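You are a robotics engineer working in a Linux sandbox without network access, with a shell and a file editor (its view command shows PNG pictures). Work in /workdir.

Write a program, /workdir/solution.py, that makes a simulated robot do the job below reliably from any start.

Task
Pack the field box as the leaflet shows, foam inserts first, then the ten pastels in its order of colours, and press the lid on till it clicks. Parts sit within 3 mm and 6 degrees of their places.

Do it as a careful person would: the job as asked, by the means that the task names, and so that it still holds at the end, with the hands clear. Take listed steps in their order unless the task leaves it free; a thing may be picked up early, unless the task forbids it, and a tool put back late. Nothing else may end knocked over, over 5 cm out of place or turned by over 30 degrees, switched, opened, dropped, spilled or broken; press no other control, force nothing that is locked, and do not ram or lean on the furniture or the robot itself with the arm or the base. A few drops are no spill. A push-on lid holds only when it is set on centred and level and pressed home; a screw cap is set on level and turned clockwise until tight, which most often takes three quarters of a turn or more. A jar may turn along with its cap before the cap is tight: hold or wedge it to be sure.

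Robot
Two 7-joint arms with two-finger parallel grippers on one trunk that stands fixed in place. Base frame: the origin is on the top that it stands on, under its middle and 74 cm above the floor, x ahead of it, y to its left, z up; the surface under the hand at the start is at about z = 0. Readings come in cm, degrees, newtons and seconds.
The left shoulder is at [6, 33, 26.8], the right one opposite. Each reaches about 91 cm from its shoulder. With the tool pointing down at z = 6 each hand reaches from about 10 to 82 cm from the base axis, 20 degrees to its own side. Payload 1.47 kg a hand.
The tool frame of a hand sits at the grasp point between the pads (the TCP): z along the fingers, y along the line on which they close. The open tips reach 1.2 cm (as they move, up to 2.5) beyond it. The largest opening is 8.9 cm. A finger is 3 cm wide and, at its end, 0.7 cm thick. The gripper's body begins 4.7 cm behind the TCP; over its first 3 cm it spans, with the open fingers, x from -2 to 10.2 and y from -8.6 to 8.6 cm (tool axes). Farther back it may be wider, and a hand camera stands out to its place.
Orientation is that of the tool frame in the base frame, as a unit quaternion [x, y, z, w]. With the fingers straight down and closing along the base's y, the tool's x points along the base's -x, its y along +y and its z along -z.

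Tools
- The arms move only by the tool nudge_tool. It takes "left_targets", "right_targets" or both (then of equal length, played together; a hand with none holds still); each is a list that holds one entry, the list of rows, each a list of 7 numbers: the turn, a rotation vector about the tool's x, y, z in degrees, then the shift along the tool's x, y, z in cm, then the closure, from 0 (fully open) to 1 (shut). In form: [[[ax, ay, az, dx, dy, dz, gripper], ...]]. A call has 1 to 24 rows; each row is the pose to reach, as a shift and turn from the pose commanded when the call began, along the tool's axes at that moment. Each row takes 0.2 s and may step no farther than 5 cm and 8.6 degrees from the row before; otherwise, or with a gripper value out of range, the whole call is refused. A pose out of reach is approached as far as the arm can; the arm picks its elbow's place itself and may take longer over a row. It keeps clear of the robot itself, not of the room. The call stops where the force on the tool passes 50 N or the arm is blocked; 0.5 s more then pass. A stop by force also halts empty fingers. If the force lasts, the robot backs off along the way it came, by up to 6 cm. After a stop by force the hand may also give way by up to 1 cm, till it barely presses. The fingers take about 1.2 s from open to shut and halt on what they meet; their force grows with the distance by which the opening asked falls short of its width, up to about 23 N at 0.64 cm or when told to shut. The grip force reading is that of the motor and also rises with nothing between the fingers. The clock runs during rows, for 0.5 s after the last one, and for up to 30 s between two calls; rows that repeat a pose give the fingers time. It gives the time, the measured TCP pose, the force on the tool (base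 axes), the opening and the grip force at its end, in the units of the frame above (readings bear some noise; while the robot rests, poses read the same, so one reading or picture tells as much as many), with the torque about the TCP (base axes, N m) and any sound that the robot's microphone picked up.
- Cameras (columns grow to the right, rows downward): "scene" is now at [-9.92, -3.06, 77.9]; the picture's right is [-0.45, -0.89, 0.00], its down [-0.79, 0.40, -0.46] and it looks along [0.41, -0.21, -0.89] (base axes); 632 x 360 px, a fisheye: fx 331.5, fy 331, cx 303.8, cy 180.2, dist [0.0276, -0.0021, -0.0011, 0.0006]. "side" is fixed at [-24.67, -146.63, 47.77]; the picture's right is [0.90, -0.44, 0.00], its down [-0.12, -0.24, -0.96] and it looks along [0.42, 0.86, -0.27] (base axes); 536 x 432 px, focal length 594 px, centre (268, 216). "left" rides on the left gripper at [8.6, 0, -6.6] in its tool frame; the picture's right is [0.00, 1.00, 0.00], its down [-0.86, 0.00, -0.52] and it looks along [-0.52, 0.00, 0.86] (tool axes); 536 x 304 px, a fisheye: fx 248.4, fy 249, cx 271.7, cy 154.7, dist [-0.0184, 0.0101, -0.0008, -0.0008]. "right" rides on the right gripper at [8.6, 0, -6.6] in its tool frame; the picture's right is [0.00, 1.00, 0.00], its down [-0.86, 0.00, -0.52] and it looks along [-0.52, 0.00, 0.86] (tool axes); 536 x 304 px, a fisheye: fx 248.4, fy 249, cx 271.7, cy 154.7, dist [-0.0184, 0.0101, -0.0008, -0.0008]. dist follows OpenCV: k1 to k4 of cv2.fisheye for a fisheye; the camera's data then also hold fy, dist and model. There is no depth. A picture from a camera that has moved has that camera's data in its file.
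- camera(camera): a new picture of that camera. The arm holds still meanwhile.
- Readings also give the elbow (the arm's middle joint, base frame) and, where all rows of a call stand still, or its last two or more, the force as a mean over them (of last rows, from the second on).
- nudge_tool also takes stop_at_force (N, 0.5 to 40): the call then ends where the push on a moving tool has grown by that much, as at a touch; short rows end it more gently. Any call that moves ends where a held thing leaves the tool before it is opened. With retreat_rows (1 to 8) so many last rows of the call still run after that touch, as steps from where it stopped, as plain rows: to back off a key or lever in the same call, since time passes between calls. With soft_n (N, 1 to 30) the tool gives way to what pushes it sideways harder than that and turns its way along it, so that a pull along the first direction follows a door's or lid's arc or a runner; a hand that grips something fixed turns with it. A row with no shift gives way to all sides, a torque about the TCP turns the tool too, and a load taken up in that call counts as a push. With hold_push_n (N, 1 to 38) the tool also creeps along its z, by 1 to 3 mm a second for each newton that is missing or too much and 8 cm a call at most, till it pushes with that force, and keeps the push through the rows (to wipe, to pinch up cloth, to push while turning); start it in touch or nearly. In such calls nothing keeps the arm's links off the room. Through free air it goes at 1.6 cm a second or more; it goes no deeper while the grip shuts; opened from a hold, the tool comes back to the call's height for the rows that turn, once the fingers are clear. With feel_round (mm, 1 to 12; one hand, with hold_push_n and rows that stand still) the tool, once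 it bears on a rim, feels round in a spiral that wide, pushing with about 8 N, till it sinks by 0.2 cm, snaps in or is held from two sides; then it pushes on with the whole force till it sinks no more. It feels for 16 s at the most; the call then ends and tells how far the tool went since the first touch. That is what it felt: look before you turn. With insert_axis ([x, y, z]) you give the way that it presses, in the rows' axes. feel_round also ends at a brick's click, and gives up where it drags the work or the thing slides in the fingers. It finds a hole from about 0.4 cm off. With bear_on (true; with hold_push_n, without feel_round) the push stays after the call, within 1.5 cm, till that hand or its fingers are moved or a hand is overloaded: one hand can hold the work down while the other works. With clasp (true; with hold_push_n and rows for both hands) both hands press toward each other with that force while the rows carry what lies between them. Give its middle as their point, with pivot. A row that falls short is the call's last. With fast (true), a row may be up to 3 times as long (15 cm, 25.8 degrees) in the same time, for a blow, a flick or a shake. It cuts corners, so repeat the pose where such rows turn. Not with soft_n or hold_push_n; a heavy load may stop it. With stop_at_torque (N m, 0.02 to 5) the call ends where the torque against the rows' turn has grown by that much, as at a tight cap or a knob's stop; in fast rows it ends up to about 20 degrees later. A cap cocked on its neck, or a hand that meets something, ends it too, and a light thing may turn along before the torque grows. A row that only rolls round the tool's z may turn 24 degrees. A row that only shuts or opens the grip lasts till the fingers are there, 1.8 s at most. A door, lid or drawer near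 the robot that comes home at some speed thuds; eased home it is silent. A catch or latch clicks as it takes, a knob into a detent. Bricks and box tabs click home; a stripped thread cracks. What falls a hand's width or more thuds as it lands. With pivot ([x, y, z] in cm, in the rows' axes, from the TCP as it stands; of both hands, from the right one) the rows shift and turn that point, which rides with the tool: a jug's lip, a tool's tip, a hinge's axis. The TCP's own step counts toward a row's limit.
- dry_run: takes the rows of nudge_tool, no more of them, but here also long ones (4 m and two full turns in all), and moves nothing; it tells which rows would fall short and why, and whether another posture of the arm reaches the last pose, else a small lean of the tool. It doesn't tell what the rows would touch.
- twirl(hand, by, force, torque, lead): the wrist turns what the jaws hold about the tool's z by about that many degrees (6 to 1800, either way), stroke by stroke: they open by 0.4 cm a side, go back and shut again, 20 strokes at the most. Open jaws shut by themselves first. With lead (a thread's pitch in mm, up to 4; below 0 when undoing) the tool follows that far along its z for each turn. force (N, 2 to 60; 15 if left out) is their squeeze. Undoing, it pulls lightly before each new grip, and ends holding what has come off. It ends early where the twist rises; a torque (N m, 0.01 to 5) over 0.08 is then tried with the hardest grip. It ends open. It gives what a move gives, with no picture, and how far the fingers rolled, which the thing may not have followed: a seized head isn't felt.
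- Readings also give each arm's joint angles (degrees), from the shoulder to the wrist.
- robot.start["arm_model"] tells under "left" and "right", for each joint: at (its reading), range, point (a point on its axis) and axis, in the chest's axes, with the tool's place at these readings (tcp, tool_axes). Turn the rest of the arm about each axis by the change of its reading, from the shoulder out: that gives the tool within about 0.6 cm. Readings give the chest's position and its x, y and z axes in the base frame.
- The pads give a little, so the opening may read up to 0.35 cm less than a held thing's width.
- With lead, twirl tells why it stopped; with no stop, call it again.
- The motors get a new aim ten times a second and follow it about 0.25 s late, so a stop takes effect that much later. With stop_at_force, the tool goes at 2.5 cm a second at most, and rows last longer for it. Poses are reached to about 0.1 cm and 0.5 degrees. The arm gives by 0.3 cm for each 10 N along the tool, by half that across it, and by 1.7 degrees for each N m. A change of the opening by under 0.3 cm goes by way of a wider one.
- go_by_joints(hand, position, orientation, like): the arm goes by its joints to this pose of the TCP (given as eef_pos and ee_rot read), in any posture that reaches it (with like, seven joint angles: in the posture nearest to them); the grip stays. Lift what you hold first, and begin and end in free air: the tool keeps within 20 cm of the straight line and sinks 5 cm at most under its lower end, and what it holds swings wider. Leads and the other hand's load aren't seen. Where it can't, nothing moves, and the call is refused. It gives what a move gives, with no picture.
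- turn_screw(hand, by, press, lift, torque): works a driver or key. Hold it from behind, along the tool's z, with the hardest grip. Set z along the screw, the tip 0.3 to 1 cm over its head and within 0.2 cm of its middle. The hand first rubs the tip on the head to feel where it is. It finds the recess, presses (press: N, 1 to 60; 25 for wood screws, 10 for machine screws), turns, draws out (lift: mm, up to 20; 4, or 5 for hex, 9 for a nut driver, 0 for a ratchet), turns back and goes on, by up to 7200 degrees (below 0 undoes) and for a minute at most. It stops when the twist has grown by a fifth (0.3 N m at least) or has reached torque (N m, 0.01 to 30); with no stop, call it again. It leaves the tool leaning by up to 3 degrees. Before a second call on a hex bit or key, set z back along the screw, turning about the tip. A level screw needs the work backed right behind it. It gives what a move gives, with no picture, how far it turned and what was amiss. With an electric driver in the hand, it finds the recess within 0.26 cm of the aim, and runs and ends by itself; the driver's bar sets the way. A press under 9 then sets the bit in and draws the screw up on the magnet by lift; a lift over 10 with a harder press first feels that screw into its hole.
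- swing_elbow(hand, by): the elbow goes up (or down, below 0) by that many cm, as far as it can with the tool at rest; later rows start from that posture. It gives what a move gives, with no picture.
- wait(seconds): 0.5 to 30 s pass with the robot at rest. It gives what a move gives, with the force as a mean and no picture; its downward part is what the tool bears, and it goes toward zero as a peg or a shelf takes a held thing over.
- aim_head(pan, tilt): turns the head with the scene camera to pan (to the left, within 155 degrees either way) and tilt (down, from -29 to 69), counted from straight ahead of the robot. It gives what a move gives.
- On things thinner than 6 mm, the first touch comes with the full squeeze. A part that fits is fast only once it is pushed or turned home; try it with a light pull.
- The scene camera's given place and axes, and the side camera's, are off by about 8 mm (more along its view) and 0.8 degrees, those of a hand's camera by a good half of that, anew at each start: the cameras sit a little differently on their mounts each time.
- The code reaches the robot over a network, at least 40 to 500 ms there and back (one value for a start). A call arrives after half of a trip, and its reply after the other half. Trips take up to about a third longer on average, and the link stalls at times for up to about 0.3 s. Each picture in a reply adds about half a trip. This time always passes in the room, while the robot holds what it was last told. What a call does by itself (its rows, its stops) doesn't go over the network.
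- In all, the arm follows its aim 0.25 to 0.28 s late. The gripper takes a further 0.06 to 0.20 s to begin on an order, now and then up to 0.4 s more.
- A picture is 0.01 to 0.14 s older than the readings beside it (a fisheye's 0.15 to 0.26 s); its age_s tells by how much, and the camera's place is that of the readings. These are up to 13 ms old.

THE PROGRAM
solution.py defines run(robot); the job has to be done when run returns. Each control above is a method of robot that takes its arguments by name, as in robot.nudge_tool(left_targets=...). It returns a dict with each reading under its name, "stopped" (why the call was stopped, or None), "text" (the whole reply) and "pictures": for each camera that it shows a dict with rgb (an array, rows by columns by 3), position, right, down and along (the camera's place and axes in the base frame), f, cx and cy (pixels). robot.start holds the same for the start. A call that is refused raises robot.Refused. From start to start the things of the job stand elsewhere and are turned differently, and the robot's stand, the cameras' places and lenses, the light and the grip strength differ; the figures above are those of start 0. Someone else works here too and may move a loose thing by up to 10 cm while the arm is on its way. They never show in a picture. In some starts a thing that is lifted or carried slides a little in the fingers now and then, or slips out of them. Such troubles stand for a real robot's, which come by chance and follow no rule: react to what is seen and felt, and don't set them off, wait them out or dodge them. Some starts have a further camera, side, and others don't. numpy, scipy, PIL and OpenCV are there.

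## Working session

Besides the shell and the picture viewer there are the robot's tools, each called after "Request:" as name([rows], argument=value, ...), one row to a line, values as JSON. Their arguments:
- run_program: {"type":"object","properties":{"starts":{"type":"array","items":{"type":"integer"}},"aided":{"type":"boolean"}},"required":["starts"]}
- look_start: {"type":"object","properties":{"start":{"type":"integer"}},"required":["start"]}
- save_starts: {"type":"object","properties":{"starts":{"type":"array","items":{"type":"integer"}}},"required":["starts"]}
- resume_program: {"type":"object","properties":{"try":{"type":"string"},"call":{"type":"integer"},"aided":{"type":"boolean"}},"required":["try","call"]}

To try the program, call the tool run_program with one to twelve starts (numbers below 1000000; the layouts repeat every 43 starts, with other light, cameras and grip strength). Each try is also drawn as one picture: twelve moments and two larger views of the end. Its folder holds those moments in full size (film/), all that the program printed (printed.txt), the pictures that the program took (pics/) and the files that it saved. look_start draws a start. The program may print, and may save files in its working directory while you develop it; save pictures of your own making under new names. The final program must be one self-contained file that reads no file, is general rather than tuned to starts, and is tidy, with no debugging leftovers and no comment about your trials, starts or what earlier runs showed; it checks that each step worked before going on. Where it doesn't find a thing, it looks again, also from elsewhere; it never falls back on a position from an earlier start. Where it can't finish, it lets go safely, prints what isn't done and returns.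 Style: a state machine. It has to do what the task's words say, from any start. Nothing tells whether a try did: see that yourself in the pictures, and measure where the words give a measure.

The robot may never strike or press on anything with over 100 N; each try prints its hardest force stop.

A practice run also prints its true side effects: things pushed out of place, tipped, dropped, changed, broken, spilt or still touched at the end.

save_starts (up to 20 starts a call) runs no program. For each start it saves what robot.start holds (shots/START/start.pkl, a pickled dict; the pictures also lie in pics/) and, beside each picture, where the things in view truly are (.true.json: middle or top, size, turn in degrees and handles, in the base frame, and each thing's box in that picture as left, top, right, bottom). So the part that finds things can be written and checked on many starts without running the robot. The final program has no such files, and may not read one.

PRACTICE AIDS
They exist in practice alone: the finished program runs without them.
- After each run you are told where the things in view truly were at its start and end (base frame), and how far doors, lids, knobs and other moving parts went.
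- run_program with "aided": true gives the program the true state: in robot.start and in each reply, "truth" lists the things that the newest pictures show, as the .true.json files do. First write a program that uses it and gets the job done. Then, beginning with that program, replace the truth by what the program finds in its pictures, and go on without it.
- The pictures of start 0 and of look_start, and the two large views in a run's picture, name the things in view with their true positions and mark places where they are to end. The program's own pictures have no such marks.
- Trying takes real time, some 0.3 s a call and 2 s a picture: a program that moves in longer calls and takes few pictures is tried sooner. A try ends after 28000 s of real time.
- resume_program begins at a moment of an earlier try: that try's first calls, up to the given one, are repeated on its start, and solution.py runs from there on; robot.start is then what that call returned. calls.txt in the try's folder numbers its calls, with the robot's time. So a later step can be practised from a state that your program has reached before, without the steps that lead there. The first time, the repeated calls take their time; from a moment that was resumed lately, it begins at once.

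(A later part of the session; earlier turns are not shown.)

```bash
cd /workdir && cat parts/60_job.py
```

```text
# ---------------------------------------------------------------------------
# The job, as a state machine: each state does one step and returns the next
# ---------------------------------------------------------------------------

class Job:
    BOX_VIEWS = ((0, 30, 20), (90, 25, 20), (0, 19, 0), (-90, 25, 20), (-150, 22, 0))    # yaw, distance, pitch
    SURVEY = ((-2, -32), (-18, -28), (-18, 0), (-8, 22))
    ATTEMPTS = 8

    def __init__(self, robot):
        self.hand, self.idle = Hand(robot, "right"), Hand(robot, "left")
        self.room = Room([self.hand.chain.shoulder, self.idle.chain.shoulder])
        self.pilot = Pilot(self.hand, self.room)
        self.part = self.grasp = self.held = None
        self.trouble = None

    def run(self):
        state = self.clear_the_view
        while state is not None:
            state = state()

    def give_up(self, trouble):
        self.trouble = trouble
        return self.finish

    # Getting to know the table

    def clear_the_view(self):
        """Draws the idle hand in toward its shoulder and raises the working one."""
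        outward = self.idle.aim[:2, 3] - self.idle.chain.shoulder[:2]
        raised = at_height(self.idle.aim, 34)
        self.idle.follow([raised, shift(*outward * (27 / np.linalg.norm(outward) - 1)) @ raised])
        self.hand.follow([at_height(self.hand.aim, 32)])
        self.room.idle_hand = self.idle.pose
        return self.find_the_box

    def find_the_box(self):
        room = self.room
        for x, y in ((40, -22), (36, -38), (36, -8), (46, -30)):
            overview = self.pilot.look_at(np.array([x, y, 0.0]), 46, 0)
            room.box = overview and find_box(overview, room)
            if room.box is None:
                continue
            room.board, room.leaflet = room.box @ BOARD_FROM_BOX, find_leaflet([overview], room.box)
            self.swing_idle_hand_aside()
            views = [self.pilot.look_at(apply(room.box, BOX_RIM * UP), distance, yaw_of(room.box) + yaw, pitch)
                     for yaw, distance, pitch in self.BOX_VIEWS]
            views = [view for view in views if view]
            room.box, match = calibrate(views, room.box) if views else (None, 0)
            if match > 0.75:
                room.board = room.box @ BOARD_FROM_BOX
                self.views = [overview] + views
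                return self.read_the_leaflet
            self.hand.lens.error[:] = 0
            room.box = room.board = room.leaflet = None
        return self.give_up("the box was not found")

    def swing_idle_hand_aside(self):
        idle, room = self.idle, self.room
        axis = shift(*idle.chain.shoulder[:2])
        way = [axis @ turn("z", angle) @ inverse(axis) @ idle.aim for angle in range(10, 101, 10)]
        room.idle_hand = None
        if idle.pose[1, 3] < axis[1, 3] and Pilot(idle, room).feasible(way, idle.WIDEST, 5.0)[1].all():
            idle.follow(way)
        room.idle_hand = idle.pose

    def read_the_leaflet(self):
        room, views = self.room, self.views
        for y in (0, -12, 10, None):
            room.leaflet = find_leaflet(views, room.box)
            colours = room.leaflet is not None and read_leaflet(views, room.leaflet)
            if colours:
                room.parts = packing_list(colours)
                return self.survey
            view = y is not None and self.pilot.look_at(apply(room.box, (8, y, 3)), 36, yaw_of(room.box), 40)
            views += [view] if view else []
        return self.give_up("the leaflet could not be read")

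    def survey(self):
        """Looks over the whole table for the parts that are not packed, twice if one is missing."""
        room, views = self.room, []
        self.hand.open_to(self.hand.WIDEST)
        loose = [part for part in room.parts if not part.packed]
        for offset, yaw in ((0, 0), (7, 60), (-7, -60)):
            views += [self.pilot.look_at(apply(room.box, (x + offset, y - offset, 0)), 40, yaw_of(room.box) + yaw)
                      for x, y in self.SURVEY]
            views = [view for view in views if view]
            for part in loose:
                part.pose = None
            for part in loose:
                part.pose = self.spot(part, views, apply(room.box, (-8, -8, 0)), 56)
            if all(part.pose is not None for part in loose):
                break
        return self.choose_part

    def spot(self, part, views, centre, radius):
        """Where the part is seen around the centre, leaving out its twin, or None."""
        twins = [p.pose for p in self.room.parts if p is not part and p.colour == part.colour and p.pose is not None]
        found = sightings(part, views, self.room, centre, radius, 2 + len(twins) + (radius > 20)) if views else []
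        return next((T for T in found if all(gap(T, twin)[0] > 3 for twin in twins)), None)

    # Packing one part

    def choose_part(self):
        self.part = next((part for part in self.room.parts if not part.packed), None)
        if self.part is None:
            return self.finish
        self.part.attempts += 1
        if self.part.pose is None or self.part.attempts > self.ATTEMPTS:
            return self.give_up(f"the {self.part.name} could not be {'found' if self.part.pose is None else 'packed'}")
        return self.approach

    def approach(self):
        """Brings the open hand over the part and looks at it closely."""
        hand, part = self.hand, self.part
        for _ in range(8):
            self.grasp = grasp = choose_grasp(self.pilot, part)
            if grasp is None:
                part.bad_grasps.clear()
                return self.look_again
            hand.closure = 1 - grasp.opening / hand.WIDEST
            tool = part.pose @ grasp.tool
            if not (self.pilot.travel(tool @ shift(z=-HOVER)) and hand.reaches(tool)):
                part.bad_grasps.add(grasp)
                continue
            seen = self.spot(part, [hand.look()], part.pose[:3, 3], 6 + part.hull[3])
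            if seen is None:
                return self.look_again
            part.pose = min((seen, seen @ turn("z", 180)), key=lambda T: gap(T, part.pose)[1])
            distance, angle = gap(tool, part.pose @ grasp.tool)
            if distance < 0.7 and angle < 7:
                return self.pick
        return self.choose_part

    def look_again(self):
        """Looks for the part from higher up, round the place where it was last."""
        hand, part = self.hand, self.part
        centre, part.pose = part.pose[:3, 3] * [1, 1, 0], None
        hand.closure = 0
        view = self.pilot.look_at(centre, 30, yaw_of(self.room.box))
        if view and np.linalg.norm(centre - self.room.box[:3, 3]) < 20:
            follow_box(view, self.room)
        part.pose = view and self.spot(part, [view], centre, 13 + part.hull[3])
        return self.survey if part.pose is None else self.choose_part

    def pick(self):
        hand, part, grasp = self.hand, self.part, self.grasp
        tool = part.pose @ grasp.tool
        hover = hand.aim
        blocked = hand.touch(tool @ shift(z=-2.5), 6, step=0.5) or hand.touch(tool, 4, step=0.25)
        blocked = blocked and gap(hand.pose, tool)[0] > 0.35
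        if not blocked:
            hand.open_to(0)
            if self.holding():
                self.held = inverse(grasp.tool)
                part.pose = None
                part.bad_grasps.clear()
                hand.follow([shift(z=3) @ hand.aim], step=1.0)
                return self.carry if grasp.direct else self.set_down
            hand.open_to(grasp.opening)
        hand.follow([hover])
        return self.look_again

    def holding(self):
        return -0.45 < self.hand.opening - self.grasp.width < 0.35

    def load(self):
        """Points of the held part, in the tool frame."""
        hull = self.part.hull
        return apply(self.held, list(itertools.product(np.linspace(*hull[0:2], 5), np.linspace(*hull[2:4], 9), hull[4:5])))

    def look_in_hand(self):
        """Measures how the part sits in the fingers. Returns the picture, or None if the part is gone."""
        part, view = self.part, self.hand.look()
        if not self.holding():
            return None
        squeezed = np.abs(self.grasp.tool[:3, 1]) > 0.7
        results = []
        for slack, reaches in ((1, (5, 4) + FINE), (4, COARSE)):
            spread = np.r_[np.where(squeezed, 0.06, 0.25 * slack), np.where(squeezed, 3 * slack, 0.7)]
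            results.append(fit(part.shapes, [view], view.tool @ self.held, spread, reaches))
            if results[0][1] > 0.8:
                break
        T, match = max(results, key=lambda result: result[1])
        self.held = inverse(view.tool) @ T
        return view

    def dropped(self):
        """Opens the empty hand and looks for the part under it."""
        self.part.pose, self.held = self.hand.pose @ self.held, None
        self.hand.follow([shift(z=4) @ self.hand.aim])
        return self.look_again

    def let_go(self, T, opening):
        """Leaves the part at T and draws the hand back to where it can see it."""
        self.hand.open_to(opening)
        self.part.pose, self.held = T, None
        self.hand.follow([shift(z=2) @ self.hand.aim], step=0.7)
        self.hand.follow([self.hand.aim @ shift(z=2 - HOVER)])

    def set_down(self):
        """Lays the part on free ground, from where it can be taken with a direct grasp."""
        hand, part = self.hand, self.part
        spot = free_spot(self.pilot, part, self.held, self.grasp.opening)
        if spot is not None:
            self.pilot.travel(shift(z=2.5) @ spot @ inverse(self.held), self.load())
        if not self.look_in_hand():
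            return self.dropped
        here = hand.pose @ self.held
        level = flat(*here[:3, 3], yaw_of(here)) @ inverse(self.held)
        hand.follow([level])
        hand.touch(shift(z=-here[2, 3] - part.hull[4] - 0.5) @ level, 3, step=0.2)
        self.let_go(hand.pose @ self.held, self.grasp.opening)
        return self.choose_part

    def carry(self):
        """Brings the part over its place and measures the hold and the place together."""
        part = self.part
        self.target = packing_pose(self.pilot, part, self.held, self.grasp.width)
        if self.target is None:
            return self.set_down
        height = part.entry + (2.2 if part.kind == "lid" else 1.4)
        arrived = self.pilot.travel(shift(z=height) @ self.target @ inverse(self.held), self.load())
        view = self.look_in_hand()
        if view is None:
            return self.dropped
        if not arrived:
            return self.set_down
        if not follow_box(view, self.room, [(view.tool @ self.held, part.solids)]):
            self.hand.follow([shift(z=16) @ self.hand.aim])
            view = self.hand.look()
            part.attempts += 1
            found = follow_box(view, self.room, [(view.tool @ self.held, part.solids)])
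            return self.carry if found and part.attempts < self.ATTEMPTS else self.set_down
        self.target = packing_pose(self.pilot, part, self.held, self.grasp.width)
        return self.set_down if self.target is None else self.insert

    def standing(self):
        """How high the held part stands over its place."""
        return (self.hand.pose @ self.held)[2, 3] - self.target[2, 3]

    def insert(self):
        """Lowers the part into its place; where it meets the rim, lifts it and aims anew."""
        hand, part, search = self.hand, self.part, HoleSearch()
        for _ in range(10):
            tool = self.target @ shift(*search.best()) @ inverse(self.held)
            hand.settle(shift(z=part.entry + 0.3) @ tool)
            if self.enters():
                return self.press_lid if part.kind == "lid" else self.release
            if not self.holding():
                return self.dropped
            offset = (inverse(self.target) @ hand.pose @ self.held)[:2, 3]
            search.missed(offset, self.contact_point() / part.hull[1:4:2])
            hand.follow([shift(z=0.6) @ hand.aim], step=0.3)
        hand.follow([shift(z=2) @ hand.aim], step=1.0)
        return self.set_down

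    def enters(self):
        """Lowers the part in small steps past the rim, and tells whether nothing held it up."""
        for step in (0.35, 0.12, 0.12, 0.15):
            self.hand.follow([shift(z=-step) @ self.hand.aim], step=0.12, hold=3)
            if self.hand.read("mean force")[2] > 2.5:
                return False
        return True

    def contact_point(self):
        """Where the held part bears on something, along the x and y of its place."""
        force, torque = self.hand.weigh()
        sole = apply(self.hand.pose @ self.held, self.part.hull[4] * UP)
        torque = torque + np.cross(self.hand.pose[:3, 3] - sole, force)
        return (np.cross(UP, torque) / max(force[2], 2.0) @ self.target[:3, :3])[:2]

    def release(self):
        """Lowers the part as far as the fingers allow, and lets go."""
        rest = self.standing() - (0.25 if self.part.kind == "pastel" else 0.1)
        if rest > 0.1:
            self.hand.touch(shift(z=-rest) @ self.hand.aim, 6, step=0.15)
        self.let_go(self.target, self.grasp.width + 0.9)
        return self.check_part

    def check_part(self):
        """Looks whether the part sits in its place, if need be again from higher up."""
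        part, room = self.part, self.room
        view = self.hand.look()
        for distance in (24, None):
            seated = None
            if view and follow_box(view, room, [(part.pose, part.solids)]):
                seated = seated_pose(part, view, room)
            if seated is not None:
                part.packed, part.pose = True, seated
                return self.choose_part
            view = distance and self.pilot.look_at(part.pose[:3, 3], distance, yaw_of(room.box), 15)
        return self.look_again

    def press_lid(self):
        hand = self.hand
        for _ in range(16):
            hand.follow([shift(z=-0.12) @ hand.aim], step=0.12, hold=2)
            if hand.read("mean force")[2] > 32:
                break
        hand.follow([shift(z=0.03 * hand.read("mean force")[2]) @ hand.aim], step=0.2, hold=2)
        for _ in range(3):
            hand.follow([shift(z=0.08) @ hand.aim], step=0.2, hold=2)
        hand.follow([shift(z=-0.24) @ hand.aim], step=0.2, hold=2)
        self.let_go(self.target, self.grasp.opening)
        hand.look()
        self.part.packed = True
        return self.choose_part

    def finish(self):
        self.hand.follow([at_height(self.hand.aim, max(self.hand.aim[2, 3], 22))])
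        left = [part.name for part in self.room.parts if not part.packed]
        print(f"Not done: {self.trouble}. Not packed: {', '.join(left) or 'any part'}." if self.trouble else "The box is packed.")
        return None
```

```bash
cd /workdir && cat parts/10_geometry.py parts/20_vision.py parts/25_things.py
```

```text
# ---------------------------------------------------------------------------
# Poses (4 x 4 matrices, cm) and solids (rows of x0, x1, y0, y1, z0, z1)
# ---------------------------------------------------------------------------

UP = np.array([0.0, 0.0, 1.0])


def pose(position=(0, 0, 0), rotation=None):
    T = np.eye(4)
    T[:3, 3] = position
    if rotation is not None:
        T[:3, :3] = rotation
    return T


def turn(axis, degrees):
    return pose(rotation=Rotation.from_euler(axis, degrees, degrees=True).as_matrix())


def shift(x=0.0, y=0.0, z=0.0):
    return pose((x, y, z))


def flat(x, y, z, yaw):
    return shift(x, y, z) @ turn("z", yaw)


def twist(v):
    """The pose for a shift v[:3] and a rotation vector v[3:6] in degrees."""
    return pose(v[:3], Rotation.from_rotvec(np.array(v[3:6]), degrees=True).as_matrix())


def untwist(T):
    return np.r_[T[:3, 3], Rotation.from_matrix(T[:3, :3]).as_rotvec(degrees=True)]


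def inverse(T):
    return pose(-T[:3, :3].T @ T[:3, 3], T[:3, :3].T)


def apply(T, points):
    return np.asarray(points, float) @ T[:3, :3].T + T[:3, 3]


def blend(A, B, share):
    return A @ twist(share * untwist(inverse(A) @ B))


def gap(A, B):
    """Distance in cm and angle in degrees between two poses."""
    v = untwist(inverse(A) @ B)
    return np.linalg.norm(v[:3]), np.linalg.norm(v[3:])


def yaw_of(T):
    return np.degrees(np.arctan2(T[1, 0], T[0, 0]))


def tilt_of(T):
    return np.degrees(np.arccos(np.clip(abs(T[2, 2]), 0, 1)))


def wrap(degrees, period=360.0):
    return (degrees + period / 2) % period - period / 2


def at_height(T, z):
    return pose((T[0, 3], T[1, 3], z), T[:3, :3])


def slab(x, y, z0, z1, at=(0.0, 0.0)):
    """A solid of size x by y about a point, between two heights."""
    return [at[0] - x / 2, at[0] + x / 2, at[1] - y / 2, at[1] + y / 2, z0, z1]


def corners(solid):
    return np.array(list(itertools.product(solid[0:2], solid[2:4], solid[4:6])), float)


def distance_to(solids, points):
    """Signed distance from each point to the nearest of the solids."""
    solids = np.atleast_2d(solids)
    p = points[..., None, :]
    out = np.maximum(solids[:, 0::2] - p, p - solids[:, 1::2])
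    return (np.linalg.norm(np.maximum(out, 0), axis=-1) + np.minimum(out.max(-1), 0)).min(-1)


def hidden_by(solids, eye, points):
    """Which points are hidden from the eye by the solids."""
    solids = np.atleast_2d(solids)
    ray = (eye - points)[:, None, :]
    ray = np.where(np.abs(ray) < 1e-9, 1e-9, ray)
    a = (solids[:, 0::2] - points[:, None, :]) / ray
    b = (solids[:, 1::2] - points[:, None, :]) / ray
    enter, leave = np.minimum(a, b).max(-1), np.maximum(a, b).min(-1)
    return ((leave > np.maximum(enter, 0)) & (enter < 1)).any(-1)


FINGERS_DOWN = turn("x", 180)

# ---------------------------------------------------------------------------
# Pictures, and fitting the edges of a known shape to them
# ---------------------------------------------------------------------------

# A colour's tint is the log of its red, green and blue against neutral grey, less their mean.
TINTS = {"pink": (0.24, -0.21, -0.03), "red": (0.94, -0.46, -0.48), "orange": (0.8, 0.18, -0.98),
         "yellow": (0.49, 0.4, -0.89), "brown": (0.45, -0.01, -0.44), "green": (-0.34, 0.54, -0.2),
         "teal": (-0.93, 0.47, 0.46), "blue": (-0.61, -0.12, 0.73), "purple": (0.12, -0.52, 0.4),
         "white": (0.0, 0.0, 0.0), "wood": (0.29, 0.02, -0.31), "table": (0.13, 0.03, -0.16)}
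OVEREXPOSED = dict(TINTS, yellow=(0.24, 0.26, -0.5), orange=(0.48, 0.1, -0.58), pink=(0.17, -0.14, -0.03),
                   brown=(9, 9, 9))


def tint_and_level(rgb, grey):
    log = np.log((rgb + 4) / (grey + 4)).astype(np.float32)
    level = log.mean(-1)
    return log - level[..., None], level


def likeness(rgb, grey, colour):
    """A measure for each pixel that is about 1 higher on a thing of this colour than around it."""
    tint, level = tint_and_level(rgb, grey)
    if colour == "white":
        return np.maximum(level - 2.5 * np.linalg.norm(tint, axis=-1), -0.6) / 0.6
    if colour == "black":
        return np.minimum(-level - 2 * np.linalg.norm(tint, axis=-1), 1.2) / 0.8
    if colour == "warm":
        return np.clip(tint[..., 0] - tint[..., 2], -0.1, 0.7) / 0.6
    known = np.array([*TINTS.values(), *OVEREXPOSED.values()], np.float32)
    nearness = tint @ known.T - (known ** 2).sum(1) / 2
    bright = rgb.max(-1) > 185
    nearness[~bright, len(TINTS):] = nearness[bright, list(TINTS).index("brown")] = -9
    return (nearness.argmax(-1) % len(TINTS) == list(TINTS).index(colour)).astype(np.float32)


def tip_reach(opening):
    """How far the finger tips stand beyond the TCP: the fingers swing on 5.5 cm links."""
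    return np.sqrt(5.5 ** 2 - (opening / 2 - 0.9) ** 2) - 2.98


def finger_solids(opening, margin=0.0):
    """The fingers and their links, in the tool frame."""
    tip, half = tip_reach(opening), opening / 2
    pieces = [(1.5, half, half + 0.75, tip - 1.4, tip),
              (1.5, half, half + 1.3, tip - 3.8, tip - 1.4),
              (1.3, half + 0.3, half + 2.8, tip - 6.0, tip - 3.6),
              (1.3, 0.0, half + 4.2, -8.0, tip - 5.2)]
    solids = np.array([[-x, x, *sorted((side * y0, side * y1)), z0, z1]
                       for x, y0, y1, z0, z1 in pieces for side in (1, -1)])
    return solids + margin * np.array([-1, 1] * 3)


class Lens:
    """The hand camera: its given data, and what they are off by (shift, turn, focal length, centre)."""

    SPREAD = np.array([0.4, 0.4, 0.7, 0.6, 0.6, 0.6, 0.005, 1.5, 1.5])

    def __init__(self, picture, tool):
        axes = Rotation.from_matrix(np.array([picture["right"], picture["down"], picture["along"]]).T)
        self.mount = inverse(tool) @ pose(picture["position"], axes.as_matrix())
        self.focal = np.array([picture["f"], picture.get("fy", picture["f"])])
        self.centre = np.array([picture["cx"], picture["cy"]])
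        self.error = np.zeros(9)
        self.grey = np.full(3, 115.0)
        self.angles = np.linspace(0, 1.45, 1000)
        if picture.get("model") == "fisheye":
            self.radii = self.angles * np.polyval(np.r_[picture["dist"][::-1], 1], self.angles ** 2)
        else:
            self.radii = np.tan(self.angles)


class View:
    """One picture of the hand camera, with the hand's pose and opening when it was taken."""

    def __init__(self, rgb, tool, opening, lens):
        self.rgb = cv2.GaussianBlur(rgb.astype(np.float32), (0, 0), 0.6)
        self.tool, self.opening, self.lens = tool, opening, lens

    def camera(self, error=None):
        return self.tool @ self.lens.mount @ twist(self.lens.error if error is None else error)

    @property
    def eye(self):
        return self.camera()[:3, 3]

    def project(self, points, error=None):
        lens = self.lens
        error = lens.error if error is None else error
        q = apply(inverse(self.camera(error)), points)
        off_axis = np.maximum(np.hypot(q[..., 0], q[..., 1]), 1e-9)
        radius = np.interp(np.arctan2(off_axis, q[..., 2]), lens.angles, lens.radii)
        return q[..., :2] * (radius / off_axis)[..., None] * lens.focal * (1 + error[6]) + lens.centre + error[7:9]

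    def rays(self, uv):
        lens = self.lens
        xy = (np.asarray(uv, float) - lens.centre - lens.error[7:9]) / (lens.focal * (1 + lens.error[6]))
        radius = np.maximum(np.linalg.norm(xy, axis=-1, keepdims=True), 1e-9)
        angle = np.interp(radius, lens.radii, lens.angles)
        return np.concatenate([xy / radius * np.sin(angle), np.cos(angle)], -1) @ self.camera()[:3, :3].T

    def on_plane(self, uv, z):
        rays, eye = self.rays(uv), self.eye
        return eye + rays * (z - eye[2]) / np.minimum(rays[..., 2:], -1e-3)

    def sees(self, points, border=4.0):
        """Which points lie in the picture and are not behind the fingers."""
        points = np.asarray(points, float)
        uv = self.project(points)
        height, width = self.rgb.shape[:2]
        inside = ((uv > border) & (uv < [width - 1 - border, height - 1 - border])).all(-1)
        inside &= np.linalg.norm((uv - self.lens.centre) / self.lens.focal, axis=-1) < 1.02
        to_tool = inverse(self.tool)
        fingers = finger_solids(self.opening, 0.15)
        inside[inside] = ~hidden_by(fingers, apply(to_tool, self.eye), apply(to_tool, points[inside]))
        return inside

    def sample(self, uv):
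        """Colours at sub-pixel places."""
        where = [uv[..., 1], uv[..., 0]]
        return np.stack([ndimage.map_coordinates(self.rgb[..., c], where, order=1, mode="nearest")
                         for c in range(3)], -1)

    def colours(self, points):
        return self.sample(self.project(points))

    def keyed(self, colour):
        """The same view, bright where it shows this colour and dark elsewhere."""
        key = 100 + 80 * np.clip(likeness(self.rgb, self.lens.grey, colour), -1.2, 1.8)
        return View(np.dstack([cv2.GaussianBlur(key, (0, 0), 0.9)] * 3), self.tool, self.opening, self.lens)


class Shape:
    """A body made of solids, with points along its outer edges and the two faces that meet there."""

    def __init__(self, solids, spacing, top_only=False, clear=False, outline_only=False, within=(99, 99)):
        self.solids = np.array(solids, float)
        self.top_only, self.clear, self.outline_only = top_only, clear, outline_only
        rows = []
        for solid, along in itertools.product(self.solids, range(3)):
            low, size = solid[0::2], solid[1::2] - solid[0::2]
            count = int((size[along] - 0.3) / spacing) + 1
            i, j = (along + 1) % 3, (along + 2) % 3
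            for a, b in itertools.product((0, 1), repeat=2):
                points = np.tile(low + size / 2, (count, 1))
                points[:, along] += (np.arange(count) - (count - 1) / 2) * spacing
                points[:, i], points[:, j] = low[i] + a * size[i], low[j] + b * size[j]
                upper, lower = sorted([np.eye(3)[i] * (2 * a - 1), np.eye(3)[j] * (2 * b - 1)], key=lambda n: -n[2])
                free = np.all([distance_to(self.solids, points + 0.02 * d) > 0
                               for d in (upper - lower, lower - upper, upper + lower)], 0)
                widths = abs(size @ lower), min(abs(size @ upper), 1.2)
                rows += [np.r_[p, np.eye(3)[along], upper, lower, widths] for p in points[free]]
        rows = np.array([row for row in rows if (np.abs(row[:2]) < within).all()])
        self.points, self.along, self.upper, self.lower, self.widths = np.split(rows, [3, 6, 9, 12], axis=1)
        self.hull = np.c_[self.solids[:, 0::2].min(0), self.solids[:, 1::2].max(0)].ravel()


def find_edges(view, shape, T, reach, covers):
    """Looks across each visible edge of the shape at pose T, up to reach pixels, for a step in colour.

    Returns the edge points found, their normals and places in the picture, and how many were looked for."""
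    eye = apply(inverse(T), view.eye)
    distance = np.linalg.norm(eye - shape.points, axis=1, keepdims=True)
    ray = (eye - shape.points) / distance
    facing = np.c_[(ray * shape.upper).sum(1), (ray * shape.lower).sum(1)]
    face_pixels = shape.widths * facing / distance * view.lens.focal[0]
    outward = shape.upper + shape.lower
    crease, top = (facing > 0).all(1), shape.upper[:, 2] > 0.5
    outline = ~crease & ~hidden_by(shape.solids, eye, shape.points + 0.12 * outward - 5 * ray)
    keep = outline
    if not shape.outline_only:
        keep = (facing > 0.05).any(1) & ~((face_pixels > 0) & (face_pixels < 2.5)).any(1)
        keep &= (crease | outline) & top if shape.top_only else (crease & top) | outline
    keep &= ~hidden_by(shape.solids, eye, shape.points + 0.01 * outward)
    world = apply(T, shape.points + 0.01 * outward)
    keep[keep] = view.sees(world[keep])
    for place, solids in covers:
        keep[keep] = ~hidden_by(solids, apply(inverse(place), view.eye), apply(inverse(place), world[keep]))
    points, crease = shape.points[keep], crease[keep]
    if not len(points):
        return points, np.zeros((0, 2)), np.zeros((0, 2)), 0

    uv = view.project(apply(T, points))
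    tangent = view.project(apply(T, points + 0.1 * shape.along[keep])) - uv
    tangent /= np.linalg.norm(tangent, axis=1, keepdims=True) + 1e-9
    normal = np.c_[-tangent[:, 1], tangent[:, 0]]
    off_face = np.where(facing[keep, :1] > 0, shape.lower[keep], shape.upper[keep])
    normal *= np.sign(((view.project(apply(T, points + 0.1 * off_face)) - uv) * normal).sum(1))[:, None]

    offsets = np.arange(-reach - 1, reach + 1.01, 0.5)
    line = uv[:, None] + offsets[:, None] * normal[:, None]
    profile = np.mean([view.sample(line + k * tangent[:, None]) for k in (-1.5, 0, 1.5)], 0)
    slope, offsets = profile[:, 2:] - profile[:, :-2], offsets[1:-1]
    strength = np.linalg.norm(slope, axis=2)
    if shape.outline_only:
        strength = np.maximum(-slope.sum(2), 0)
    elif not shape.clear:
        strength[crease] = np.maximum(-slope[crease].sum(2) / np.sqrt(3), 0)
    peak = (strength[:, 1:-1] >= strength[:, :-2]) & (strength[:, 1:-1] > strength[:, 2:])
    score = strength[:, 1:-1] * peak * np.exp(-0.5 * (offsets[1:-1] / (0.8 * reach)) ** 2)
    best, each = score.argmax(1) + 1, np.arange(len(points))
    before, at, after = (strength[each, best + k] for k in (-1, 0, 1))
    offset = offsets[best] + 0.25 * (before - after) / np.minimum(before - 2 * at + after, -1e-6)
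    least = 20 if shape.outline_only else 1.5 + (0.02 if shape.clear else 0.06) * profile.mean((1, 2))
    found = (score.max(1) > 0) & (at > least)
    return points[found], normal[found], (uv + offset[:, None] * normal)[found], len(points)


def fit(shapes, views, T, spread, reaches, covers=(), calibrate=False):
    """Moves the pose T, within its spread, till the shapes' edges lie on those of the pictures.

    With calibrate, the camera's error is found too. Returns the pose and the share of edges that match."""
    lens = views[0].lens
    x, centre = np.r_[np.zeros(6), lens.error], np.zeros(15)
    count = 15 if calibrate else 6
    prior = 1 / np.r_[spread, Lens.SPREAD][:count] ** 2

    def misses(x):
        placed = T @ twist(x)
        return np.concatenate([((view.project(apply(placed, points), x[6:]) - uv) * normal).sum(1)
                               for view, (points, normal, uv, _) in edges])

    for reach in reaches:
        edges = [(view, find_edges(view, shape, T @ twist(x), reach, covers)) for view in views for shape in shapes]
        miss = misses(x)
        J = np.stack([(misses(x + step) - miss) / 1e-3 for step in 1e-3 * np.eye(15)[:count]], 1)
        change = np.zeros(count)
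        for scale in (0.7, 0.4, 0.3):
            weight = (1 + ((miss + J @ change) / (scale * reach)) ** 2) ** -2 / max(1.0, reach / 2) ** 2
            change = -np.linalg.solve(J.T @ (J * weight[:, None]) + np.diag(prior),
                                      J.T @ (weight * miss) + prior * (x - centre)[:count])
        x[:count] += change
        lens.error = x[6:].copy()
    sought = sum(edge[3] for _, edge in edges)
    return T @ twist(x), (np.abs(misses(x)) < 0.55 * reaches[-1]).sum() / max(sought, 12)


FINE = (3, 2, 1.5, 1.5)
MEDIUM = (7, 5, 4) + FINE
COARSE = (14, 12, 10) + MEDIUM

# ---------------------------------------------------------------------------
# The things of the job. The box frame lies on the table under the box's middle,
# x toward the leaflet and y to the left; the parts' frames match it when packed.
# ---------------------------------------------------------------------------

COLOURS = ("blue", "brown", "green", "orange", "pink", "purple", "red", "teal", "white", "yellow")
ROW_X = (3.2, -3.2)
SLOT_Y = (7.2, 3.6, 0.0, -3.6, -7.2)
BOARD_TOP, BOX_FLOOR, BOX_LEDGE, BOX_RIM = 1.0, 1.6, 2.15, 3.2
SLOT_DEPTH = 0.8


def frame(outer, inner, z0, z1):
    """Four walls between an outer and an inner rectangle."""
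    (X, Y), (x, y) = np.array(outer) / 2, np.array(inner) / 2
    return [[-X, -x, -Y, Y, z0, z1], [x, X, -Y, Y, z0, z1], [-x, x, -Y, -y, z0, z1], [-x, x, y, Y, z0, z1]]


def insert_solids():
    ends = [-9.3] + sorted(y + side for y in SLOT_Y for side in (-1, 1)) + [9.3]
    ribs = [[-2.4, 2.4, a, b, -0.8, 0.8] for a, b in zip(ends[0::2], ends[1::2])]
    return [slab(5.6, 18.6, -0.8, 0.8 - SLOT_DEPTH)] + frame((5.6, 18.6), (4.8, 0), -0.8, 0.8)[:2] + ribs


BOX = Shape([slab(15.3, 21.9, BOARD_TOP, BOX_FLOOR), slab(0.6, 18.8, BOX_FLOOR, BOX_RIM)]
            + frame((15.3, 21.9), (12.2, 18.8), BOARD_TOP, BOX_LEDGE)
            + frame((13.8, 20.4), (12.2, 18.8), BOX_FLOOR, BOX_RIM), 0.6, top_only=True)
INSERT = Shape(insert_solids(), 0.4)
INSERT_SLOTS = Shape(insert_solids(), 0.25, top_only=True, within=(2.6, 9))
PASTEL = Shape([slab(4.6, 1.8, -0.9, 0.9)], 0.2)
LID_TRAY = Shape([slab(14.8, 21.4, 0, 2.6)], 0.4, top_only=True, clear=True)
LID_HANDLE = Shape([slab(1.4, 10, 4.2, 5.3)] + [slab(1.4, 1.6, 2.6, 4.2, (0, y)) for y in (4.2, -4.2)], 0.25)
BOARD = Shape([slab(30, 76, 0, BOARD_TOP)], 1.0, top_only=True)
LEAFLET = Shape([[0, 0.3, -21, 21, 0, 30.6]], 1.0)
LEAFLET_LEAN = 30.0
LEAFLET_SWATCHES = [(0, y, z) for z in (8.3, 4.2) for y in np.linspace(-8.2, -17.2, 5)]    # its view from above
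BOX_OUTLINE = Shape([slab(15.3, 21.9, BOARD_TOP, BOX_LEDGE), slab(13.8, 20.4, BOX_LEDGE, BOX_RIM)], 0.6,
                    outline_only=True)
BOARD_FROM_BOX = shift(-5.5)


class Part:
    """A loose thing to be packed, and what is known of its pose."""

    def __init__(self, kind, name, colour, shapes, place):
        self.kind, self.name, self.colour, self.shapes, self.place = kind, name, colour, shapes, place
        self.solids = np.vstack([shape.solids for shape in shapes])
        self.outline = Shape(shapes[0].solids if kind == "lid" else [shapes[0].hull], 0.3, outline_only=True)
        self.hull = np.c_[self.solids[:, 0::2].min(0), self.solids[:, 1::2].max(0)].ravel()
        self.pose = None
        self.packed = False
        self.entry = {"insert": BOX_RIM - BOX_FLOOR, "pastel": SLOT_DEPTH, "lid": BOX_RIM - BOX_LEDGE}[kind]
        self.attempts = 0
        self.bad_grasps = set()


def packing_list(colours):
    """The parts in the order of packing, each with its place in the box frame.

    The colours are those of the back row, then of the front row, from left to right."""
    inserts = [Part("insert", f"{row} foam insert", "black", [INSERT], shift(x, 0, BOX_FLOOR + 0.8))
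               for row, x in zip(("back", "front"), ROW_X)]
    pastels = [Part("pastel", f"{colour} pastel", colour, [PASTEL], shift(x, y, BOX_RIM - SLOT_DEPTH + 0.9))
               for colour, (x, y) in zip(colours, itertools.product(ROW_X, SLOT_Y))]
    return inserts + pastels + [Part("lid", "lid", "wood", [LID_HANDLE, LID_TRAY], shift(0, 0, BOX_LEDGE))]
```

```bash
cd /workdir && cat parts/30_arm.py parts/35_hand.py parts/40_room.py parts/45_moves.py
```

```text
# ---------------------------------------------------------------------------
# The arm's kinematics
# ---------------------------------------------------------------------------

class Chain:
    """Forward and inverse kinematics of one arm, for many postures at once."""

    def __init__(self, start, side):
        model = start["arm_model"][side]
        chest = pose(start["chest position"], np.array(start["chest axes"]).T)
        axes = np.array(model["axis"]) @ chest[:3, :3].T
        self.axes = axes / np.linalg.norm(axes, axis=1, keepdims=True)
        self.points = apply(chest, model["point"])
        self.tool = chest @ pose(model["tcp"], Rotation.from_matrix(np.array(model["tool_axes"]).T).as_matrix())
        self.at = np.array(model["at"])
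        self.low, self.high = np.array(model["range"]).T
        self.shoulder = self.points[0]
        self.sense = np.sign(self.axes[0, 2])

    def forward(self, q):
        """Tool poses, joint points and joint axes for postures q (n x 7, degrees)."""
        q = np.atleast_2d(q)
        angle = np.radians(q - self.at)
        R, t = np.tile(np.eye(3), (len(q), 1, 1)), np.zeros((len(q), 3))
        points, axes = [], []
        for j, (axis, point) in enumerate(zip(self.axes, self.points)):
            points.append(R @ point + t)
            axes.append(R @ axis)
            K = np.cross(np.eye(3), axis)
            a = angle[:, j, None, None]
            R = R @ (np.eye(3) + np.sin(a) * K + (1 - np.cos(a)) * (K @ K))
            t = points[-1] - R @ point
        T = np.tile(np.eye(4), (len(q), 1, 1))
        T[:, :3, :3] = R @ self.tool[:3, :3]
        T[:, :3, 3] = R @ self.tool[:3, 3] + t
        return T, np.stack(points, 1), np.stack(axes, 1)

    def solve(self, targets, seeds=None, margin=3.0, rounds=40):
        """Postures for the tool poses, elbow up, and whether each reaches its pose."""
        targets = np.array(targets).reshape(-1, 4, 4)
        q = self.seeds(targets) if seeds is None else np.broadcast_to(seeds, (len(targets), 7)).astype(float)
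        low, high = self.low + margin, self.high - margin
        for step in range(rounds + 1):
            T, points, axes = self.forward(q)
            spin = Rotation.from_matrix(targets[:, :3, :3] @ T[:, :3, :3].transpose(0, 2, 1)).as_rotvec()
            error = np.hstack([(targets[:, :3, 3] - T[:, :3, 3]) / 30, spin])
            if step == rounds:
                break
            J = np.concatenate([np.cross(axes, T[:, None, :3, 3] - points) / 30, axes], 2).transpose(0, 2, 1)
            push = np.einsum("nij,ni->nj", J, error)
            J = J * ~(((q <= low) & (push < 0)) | ((q >= high) & (push > 0)))[:, None, :]
            inv = J.transpose(0, 2, 1) @ np.linalg.inv(J @ J.transpose(0, 2, 1) + 5e-4 * np.eye(6))
            relax = -np.radians(q) * [0, 0, 0.3, 0, 0.05, 0, 0] * (step < 0.7 * rounds)
            dq = np.degrees(relax + np.einsum("nij,nj->ni", inv, error - np.einsum("nij,nj->ni", J, relax)))
            q = np.clip(q + dq * np.minimum(1, 20 / (np.abs(dq).max(1, keepdims=True) + 1e-9)), low, high)
        return q, np.linalg.norm(error, axis=1) < 2e-3

    def seeds(self, targets):
        wrist = targets[:, :3, 3] - 24 * targets[:, :3, 2] - self.shoulder
        bearing = np.degrees(np.arctan2(wrist[:, 1], wrist[:, 0]))
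        yaw = np.degrees(np.arctan2(targets[:, 0, 1], -targets[:, 1, 1]))
        q = np.tile([0.0, 0, 0, 125, 0, 55, 0], (len(targets), 1))
        q[:, 0] = self.sense * bearing
        q[:, 6] = np.clip(self.sense * wrap(bearing - yaw), -170, 170)
        return q

def hand_spheres(opening):
    """Points and radii that cover the gripper and its camera, in the tool frame."""
    fingers = [np.array(list(itertools.product(np.linspace(s[0], s[1], 4), s[2:4], np.linspace(s[4], s[5], 2))))
               for s in finger_solids(opening)[:6]]
    fingers = np.vstack(fingers)
    knuckle = opening / 2 + 2.4
    body = np.array([[0, knuckle, -5.5, 2.0], [0, -knuckle, -5.5, 2.0], [0, 2.5, -7.5, 2.8], [0, -2.5, -7.5, 2.8],
                     [0, 0, -11.5, 5.0], [0, 0, -17, 5.0], [8, 0, -7.4, 2.9], [5, 0, -10, 3.0]])
    return np.vstack([fingers, body[:, :3]]), np.r_[np.zeros(len(fingers)), body[:, 3]]


class Hand:
    """Moves one arm and keeps its latest readings."""

    WIDEST = 8.9

    def __init__(self, robot, side):
        self.robot, self.side = robot, side
        self.chain = Chain(robot.start, side)
        self.reply = robot.start
        self.aim = self.pose
        self.closure = 1 - self.opening / self.WIDEST
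        self.lost_load = False
        self.lens = Lens(robot.start["pictures"][side], self.pose)

    def read(self, name):
        return self.reply[f"{self.side}_{name}"]

    @property
    def pose(self):
        return pose(self.read("eef_pos"), Rotation.from_quat(self.read("ee_rot")).as_matrix())

    @property
    def joints(self):
        return np.array(self.read("joint angles"), float)

    @property
    def opening(self):
        return float(self.read("grip_width"))

    def rows(self, poses):
        closure = float(np.clip(self.closure, 0, 1))
        steps = [untwist(inverse(self.aim) @ T) for T in poses]
        return {f"{self.side}_targets": [[[*map(float, v[3:]), *map(float, v[:3]), closure] for v in steps]]}

    def follow(self, waypoints, step=4.0, hold=0, **options):
        """Moves in straight lines through the waypoints. Returns why it was stopped, or None."""
        poses, last = [], self.aim
        for T in waypoints:
            distance, angle = gap(last, T)
            count = int(max(1, np.ceil(distance / step), np.ceil(angle / 7.5)))
            poses += [blend(last, T, k / count) for k in range(1, count + 1)]
            last = T
        poses += [last] * hold
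        for first in range(0, len(poses), 24):
            batch = poses[first:first + 24]
            self.reply = self.robot.nudge_tool(**self.rows(batch), **options)
            distance, angle = gap(batch[-1], self.pose)
            stopped = self.reply["stopped"] or ("fell short" if distance > 1.5 or angle > 6 else None)
            self.aim = self.pose if stopped else batch[-1]
            if stopped:
                return stopped
        return None

    def settle(self, T):
        """Comes to T as exactly as the joints' play allows."""
        self.follow([T], step=1.0)
        for _ in range(4):
            miss = T[:3, 3] - self.pose[:3, 3]
            if np.abs(miss[:2]).max() < 0.05 and gap(T, self.pose)[1] < 0.3:
                break
            self.follow([self.aim @ twist(0.6 * untwist(inverse(self.pose) @ T))])

    def weigh(self):
        """The force on the tool and the torque about the TCP (N cm), as means over a few readings."""
        readings = []
        for _ in range(4):
            self.reply = self.robot.wait(seconds=0.5)
            readings.append(np.r_[self.read("mean force"), 100 * np.array(self.read("moment"))])
        return np.split(np.mean(readings, 0), 2)

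    def touch(self, T, force, step=0.4):
        """Moves slowly toward T and tells whether something was met on the way."""
        return self.follow([T], step=step, stop_at_force=force) is not None

    def reaches(self, T):
        return not any("short" in key for key in self.robot.dry_run(**self.rows([T])))

    def open_to(self, opening):
        self.closure = 1 - opening / self.WIDEST
        self.follow([self.aim], hold=1)

    def go_by_joints(self, T, joints):
        try:
            self.reply = self.robot.go_by_joints(
                hand=self.side, position=T[:3, 3].tolist(), like=[float(q) for q in joints],
                orientation=Rotation.from_matrix(T[:3, :3]).as_quat().tolist())
        except self.robot.Refused:
            return False
        self.aim = self.pose
        return not self.reply["stopped"]

    def look(self):
        self.reply = self.robot.wait(seconds=0.5)
        distance, angle = gap(self.aim, self.pose)
        if distance > 0.25 or angle > 0.8:
            self.aim = self.pose
        picture = self.robot.camera(camera=self.side)["pictures"][self.side]
        return View(picture["rgb"], self.pose, self.opening, self.lens)

# ---------------------------------------------------------------------------
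# Keeping clear: what stands where, and ways through it
# ---------------------------------------------------------------------------

class Room:
    """The table and what is known to stand on it."""

    TABLE = [[-200, 200, -200, 200, -50, 0]]
    HEAD_POST = [[-9, 7, -6, 6, 0, 11], [-20, 3, -3, 3, 0, 80]]
    ARM_BASE = [slab(13, 6, 0, 1.5), slab(6, 13, 0, 1.5), slab(10.4, 10.4, 0, 1.5), slab(9, 9, 0, 33)]
    LEAFLET_AND_STAND = [[0, 12, -21.3, 21.3, -1, 30.6]]
    WALL_PEGS_SHELF = [[35.5, 70, -200, 200, 0, 200], [27.5, 70, -200, 200, 40, 52], [12.5, 70, -200, 200, 69, 200]]
    OFF_TABLE = [[-200, -40, -200, 200, -1, 0.1], [-200, 200, -200, -70, -1, 0.1], [-200, 200, 60, 200, -1, 0.1]]
    GRIPPER = [[-4, 12, -10, 10, -32, 3]]
    RAILS = [slab(18, 0.8, 0, 1.8, (5.5, y)) for y in (19.5, 31.5)]

    def __init__(self, shoulders):
        self.bases = [shift(p[0], p[1]) for p in shoulders]
        self.box = self.board = self.leaflet = self.idle_hand = None
        self.parts = []

    def obstacles(self, but, ground):
        things = [(pose(), self.HEAD_POST)] + [(T, self.ARM_BASE) for T in self.bases] + [(pose(), self.TABLE)] * ground
        if self.box is not None:
            things += [(self.box, BOX.solids), (self.board, self.RAILS), (self.board, self.WALL_PEGS_SHELF)]
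            things += [(self.board, BOARD.solids)] * ground
        if self.leaflet is not None:
            things.append((self.leaflet, self.LEAFLET_AND_STAND))
        if self.idle_hand is not None:
            things.append((self.idle_hand, self.GRIPPER))
        return things + self.covers(but)

    def screens(self):
        """The tall things that may stand between the camera and the table."""
        things = [(pose(), self.HEAD_POST)] + [(T, self.ARM_BASE) for T in self.bases]
        if self.leaflet is not None:
            things += [(self.leaflet, self.LEAFLET_AND_STAND), (self.board, self.WALL_PEGS_SHELF[:1] + self.OFF_TABLE)]
        return things

    def move_box(self, T):
        """Notes the box's new pose; what is packed goes along."""
        for part in self.parts:
            if part.packed:
                part.pose = T @ inverse(self.box) @ part.pose
        self.box = T

    def packed_covers(self, but):
        """The box and what is packed in it, which hide the edges of anything among them."""
        return [(self.box, BOX.solids)] + [(p.pose, p.solids) for p in self.parts if p.packed and p is not but]

    def covers(self, but=()):
        return [(part.pose, part.solids) for part in self.parts if part.pose is not None and part not in but]

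    def clearance(self, points, radii=0.0, but=(), ground=True, far=6.0):
        """The least distance of each set of spheres (n x m x 3) from the obstacles, up to far."""
        least = np.full(points.shape[:-1], far + np.max(radii))
        for T, solids in self.obstacles(but, ground):
            solids = np.array(solids, float)
            local = apply(inverse(T), points)
            near = ((local > solids[:, 0::2].min(0) - least[..., None])
                    & (local < solids[:, 1::2].max(0) + least[..., None])).all(-1)
            least[near] = np.minimum(least[near], distance_to(solids, local[near]))
        return np.minimum((least - radii).min(-1), far)

    def hand_clearance(self, tools, opening, but=(), load=None):
        """The clearance of the gripper, and of the points of its load, at each tool pose."""
        points, radii = hand_spheres(opening)
        if load is not None:
            points, radii = np.vstack([points, load]), np.r_[radii, np.zeros(len(load))]
        tools = np.array(tools)
        return self.clearance(np.einsum("nij,mj->nmi", tools[:, :3, :3], points) + tools[:, None, :3, 3], radii, but)

    def arm_clearance(self, chain, joints):
        """The clearance of the forearm and the wrist in each posture."""
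        _, points, _ = chain.forward(joints)
        elbow, wrist, flange = points[:, 3], points[:, 4], points[:, 6]
        spheres = [elbow + share * (wrist - elbow) for share in np.linspace(0, 1, 7)] + [flange]
        return self.clearance(np.stack(spheres, 1), 5.5)

    def holder_of(self, part):
        """The packed insert in which a pastel belongs."""
        if part.kind == "pastel":
            return next((p for p in self.parts if p.kind == "insert" and p.packed
                         and p.place[0, 3] == part.place[0, 3]), None)
        return None

    def place_of(self, part):
        """Where the part is to end; a pastel's place goes with its insert."""
        holder = self.holder_of(part)
        if holder is None:
            return self.box @ part.place
        yaw = yaw_of(self.box) + wrap(yaw_of(holder.pose) - yaw_of(self.box), 180)
        return flat(*holder.pose[:2, 3], holder.place[2, 3], yaw) @ inverse(holder.place) @ part.place

    def flat_level(self, T, hull):
        """The height of the ground under a part at pose T, or None where it would cross the board's edge."""
        sole = apply(inverse(self.board) @ T, np.linspace(corners(hull)[[0, 2, 6, 4]], corners(hull)[[2, 6, 4, 0]], 7))
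        inside = np.minimum(BOARD.hull[1] - np.abs(sole[..., 0]), BOARD.hull[3] - np.abs(sole[..., 1]))
        return BOARD_TOP if inside.min() > 0.3 else 0.0 if inside.max() < -2 else None

    def levels_near(self, T):
        """The heights of the surfaces on which a part near this place may lie."""
        board, box = (apply(inverse(place), T[:3, 3]) * [1, 1, 0] for place in (self.board, self.box))
        inside = min(BOARD.hull[1] - abs(board[0]), BOARD.hull[3] - abs(board[1]))
        in_box = distance_to(BOX.hull, box + 2 * UP) < 1.5
        at_rails = distance_to(self.RAILS, board + UP) < 7
        levels = ((0.0, inside < 2), (BOARD_TOP, inside > -5), (self.RAILS[0][5], at_rails),
                  (BOX_FLOOR, in_box), (BOX_RIM - SLOT_DEPTH, in_box), (BOX_RIM, in_box))
        return [level for level, possible in levels if possible]

    def support(self, T, hull, level):
        """How a part at pose T would lie flat at this level: 2 squarely, 1 overhanging, 0 not at all."""
        sole = apply(inverse(self.board) @ T, corners(hull)[::2])
        sole = np.vstack([np.linspace(a, b, 7) for a, b in itertools.combinations(sole, 2)])
        inside = np.minimum(BOARD.hull[1] - np.abs(sole[:, 0]), BOARD.hull[3] - np.abs(sole[:, 1]))
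        if distance_to(BOX.hull, apply(inverse(self.box) @ self.board, sole * [1, 1, 0] + 2 * UP)).min() < -0.5:
            return int(level >= BOX_FLOOR)
        if distance_to(self.RAILS, sole * [1, 1, 0] + UP).min() < 1:
            return 1
        if level > BOARD_TOP:
            return 0
        if level == 0:
            return 2 if inside.max() < -0.4 else int(inside.max() < 0.15)
        return 2 if np.median(inside) > 0.8 else int(np.median(inside) > -0.1)


def plan_way(room, hand, goal, joints, load=None, but=(), margin=1.2):
    """Waypoints to the goal that follow the joints' own way, as low as keeps everything clear."""
    start, chain = hand.aim, hand.chain
    count = int(max(2, np.abs(joints - hand.joints).max() / 6, gap(start, goal)[0] / 3, gap(start, goal)[1] / 6)) + 1
    shares = np.linspace(0, 1, count + 1)
    seeds = hand.joints + shares[:, None] * (joints - hand.joints)
    way = chain.forward(seeds)[0]
    way[0], way[-1] = start, goal
    level = start[2, 3] + shares * (goal[2, 3] - start[2, 3])
    opening = max(hand.opening, hand.WIDEST * (1 - hand.closure)) if load is None else hand.opening
    needed = min(margin, room.hand_clearance([start, goal], opening, but, load).min() - 0.1)
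    for floor in (0, 9, 11, 14, 18, 23, 29, 36):
        raised = way.copy()
        raised[:, 2, 3] = np.maximum(level, floor)
        postures, reached = chain.solve(raised, seeds, margin=0.5, rounds=15)
        poses = [blend(start, raised[0], 0.5), *raised, blend(raised[-1], goal, 0.5)]
        if (reached[1:-1].all() and room.hand_clearance(poses, opening, but, load).min() >= needed
                and room.arm_clearance(chain, postures[1:-1]).min() > 0.5):
            return [T for T in raised if gap(T, start)[0] + gap(T, start)[1] > 0.01] + [goal]
    return None


class Pilot:
    """Takes the working hand through the room to where it is wanted."""

    HIGH = 38.0

    def __init__(self, hand, room):
        self.hand, self.room = hand, room

    def feasible(self, tools, opening, margin, but=(), load=None):
        """The posture for each tool pose, and whether it is in reach and clear by the margin."""
        joints, good = self.hand.chain.solve(tools)
        good &= self.room.hand_clearance(tools, opening, but, load) >= margin
        return joints, good & (self.room.arm_clearance(self.hand.chain, joints) > 0.5)

    def travel(self, goal, load=None, but=()):
        """Moves to the goal through free air and tells whether it got there."""
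        hand = self.hand
        joints, reached = hand.chain.solve(goal)
        if not reached[0]:
            return False
        for _ in range(2):
            way = plan_way(self.room, hand, goal, joints[0], load, but)
            if way and not hand.follow(way):
                return True
            if hand.lost_load or not self.change_posture(goal):
                break
        return False

    def change_posture(self, goal):
        """Rises well above everything and goes by the joints to a plain posture on the goal's side."""
        hand = self.hand
        outward = hand.aim[:2, 3] - hand.chain.shoulder[:2]
        outward *= np.clip(38 / np.linalg.norm(outward), 0.85, 1.5) - 1
        lifted = at_height(hand.aim, max(hand.aim[2, 3], 14))
        hand.follow([lifted, at_height(shift(*outward) @ lifted, max(lifted[2, 3], self.HIGH - 8))])
        outward = goal[:2, 3] - hand.chain.shoulder[:2]
        above = flat(*(hand.chain.shoulder[:2] + 35 * outward / np.linalg.norm(outward)), self.HIGH,
                     yaw_of(goal)) @ FINGERS_DOWN
        joints, reached = hand.chain.solve(above)
        return hand.pose[2, 3] > 20 and reached[0] and hand.go_by_joints(above, joints[0])

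    def look_at(self, point, distance, yaw, pitch=31.0):
        """A picture of the point from that distance, with the hand as near that yaw and pitch as can be."""
        turns = sorted(itertools.product((0, 30, -30, 60, -60, 90, -90, 135, -135), (0, 15, -15, 30, -30, -45, -60)),
                       key=lambda t: abs(t[0]) / 2 + abs(t[1]))
        tools = []
        for more_yaw, more_pitch in turns:
            tool = turn("z", yaw + more_yaw) @ FINGERS_DOWN @ turn("y", pitch + more_pitch)
            camera = tool @ self.hand.lens.mount
            tools.append(shift(*(point - distance * camera[:3, 2] - camera[:3, 3])) @ tool)
        _, good = self.feasible(tools, self.hand.WIDEST, 2.5)
        for index in np.flatnonzero(good)[:3]:
            if self.travel(tools[index]):
                return self.hand.look()
        return None
```

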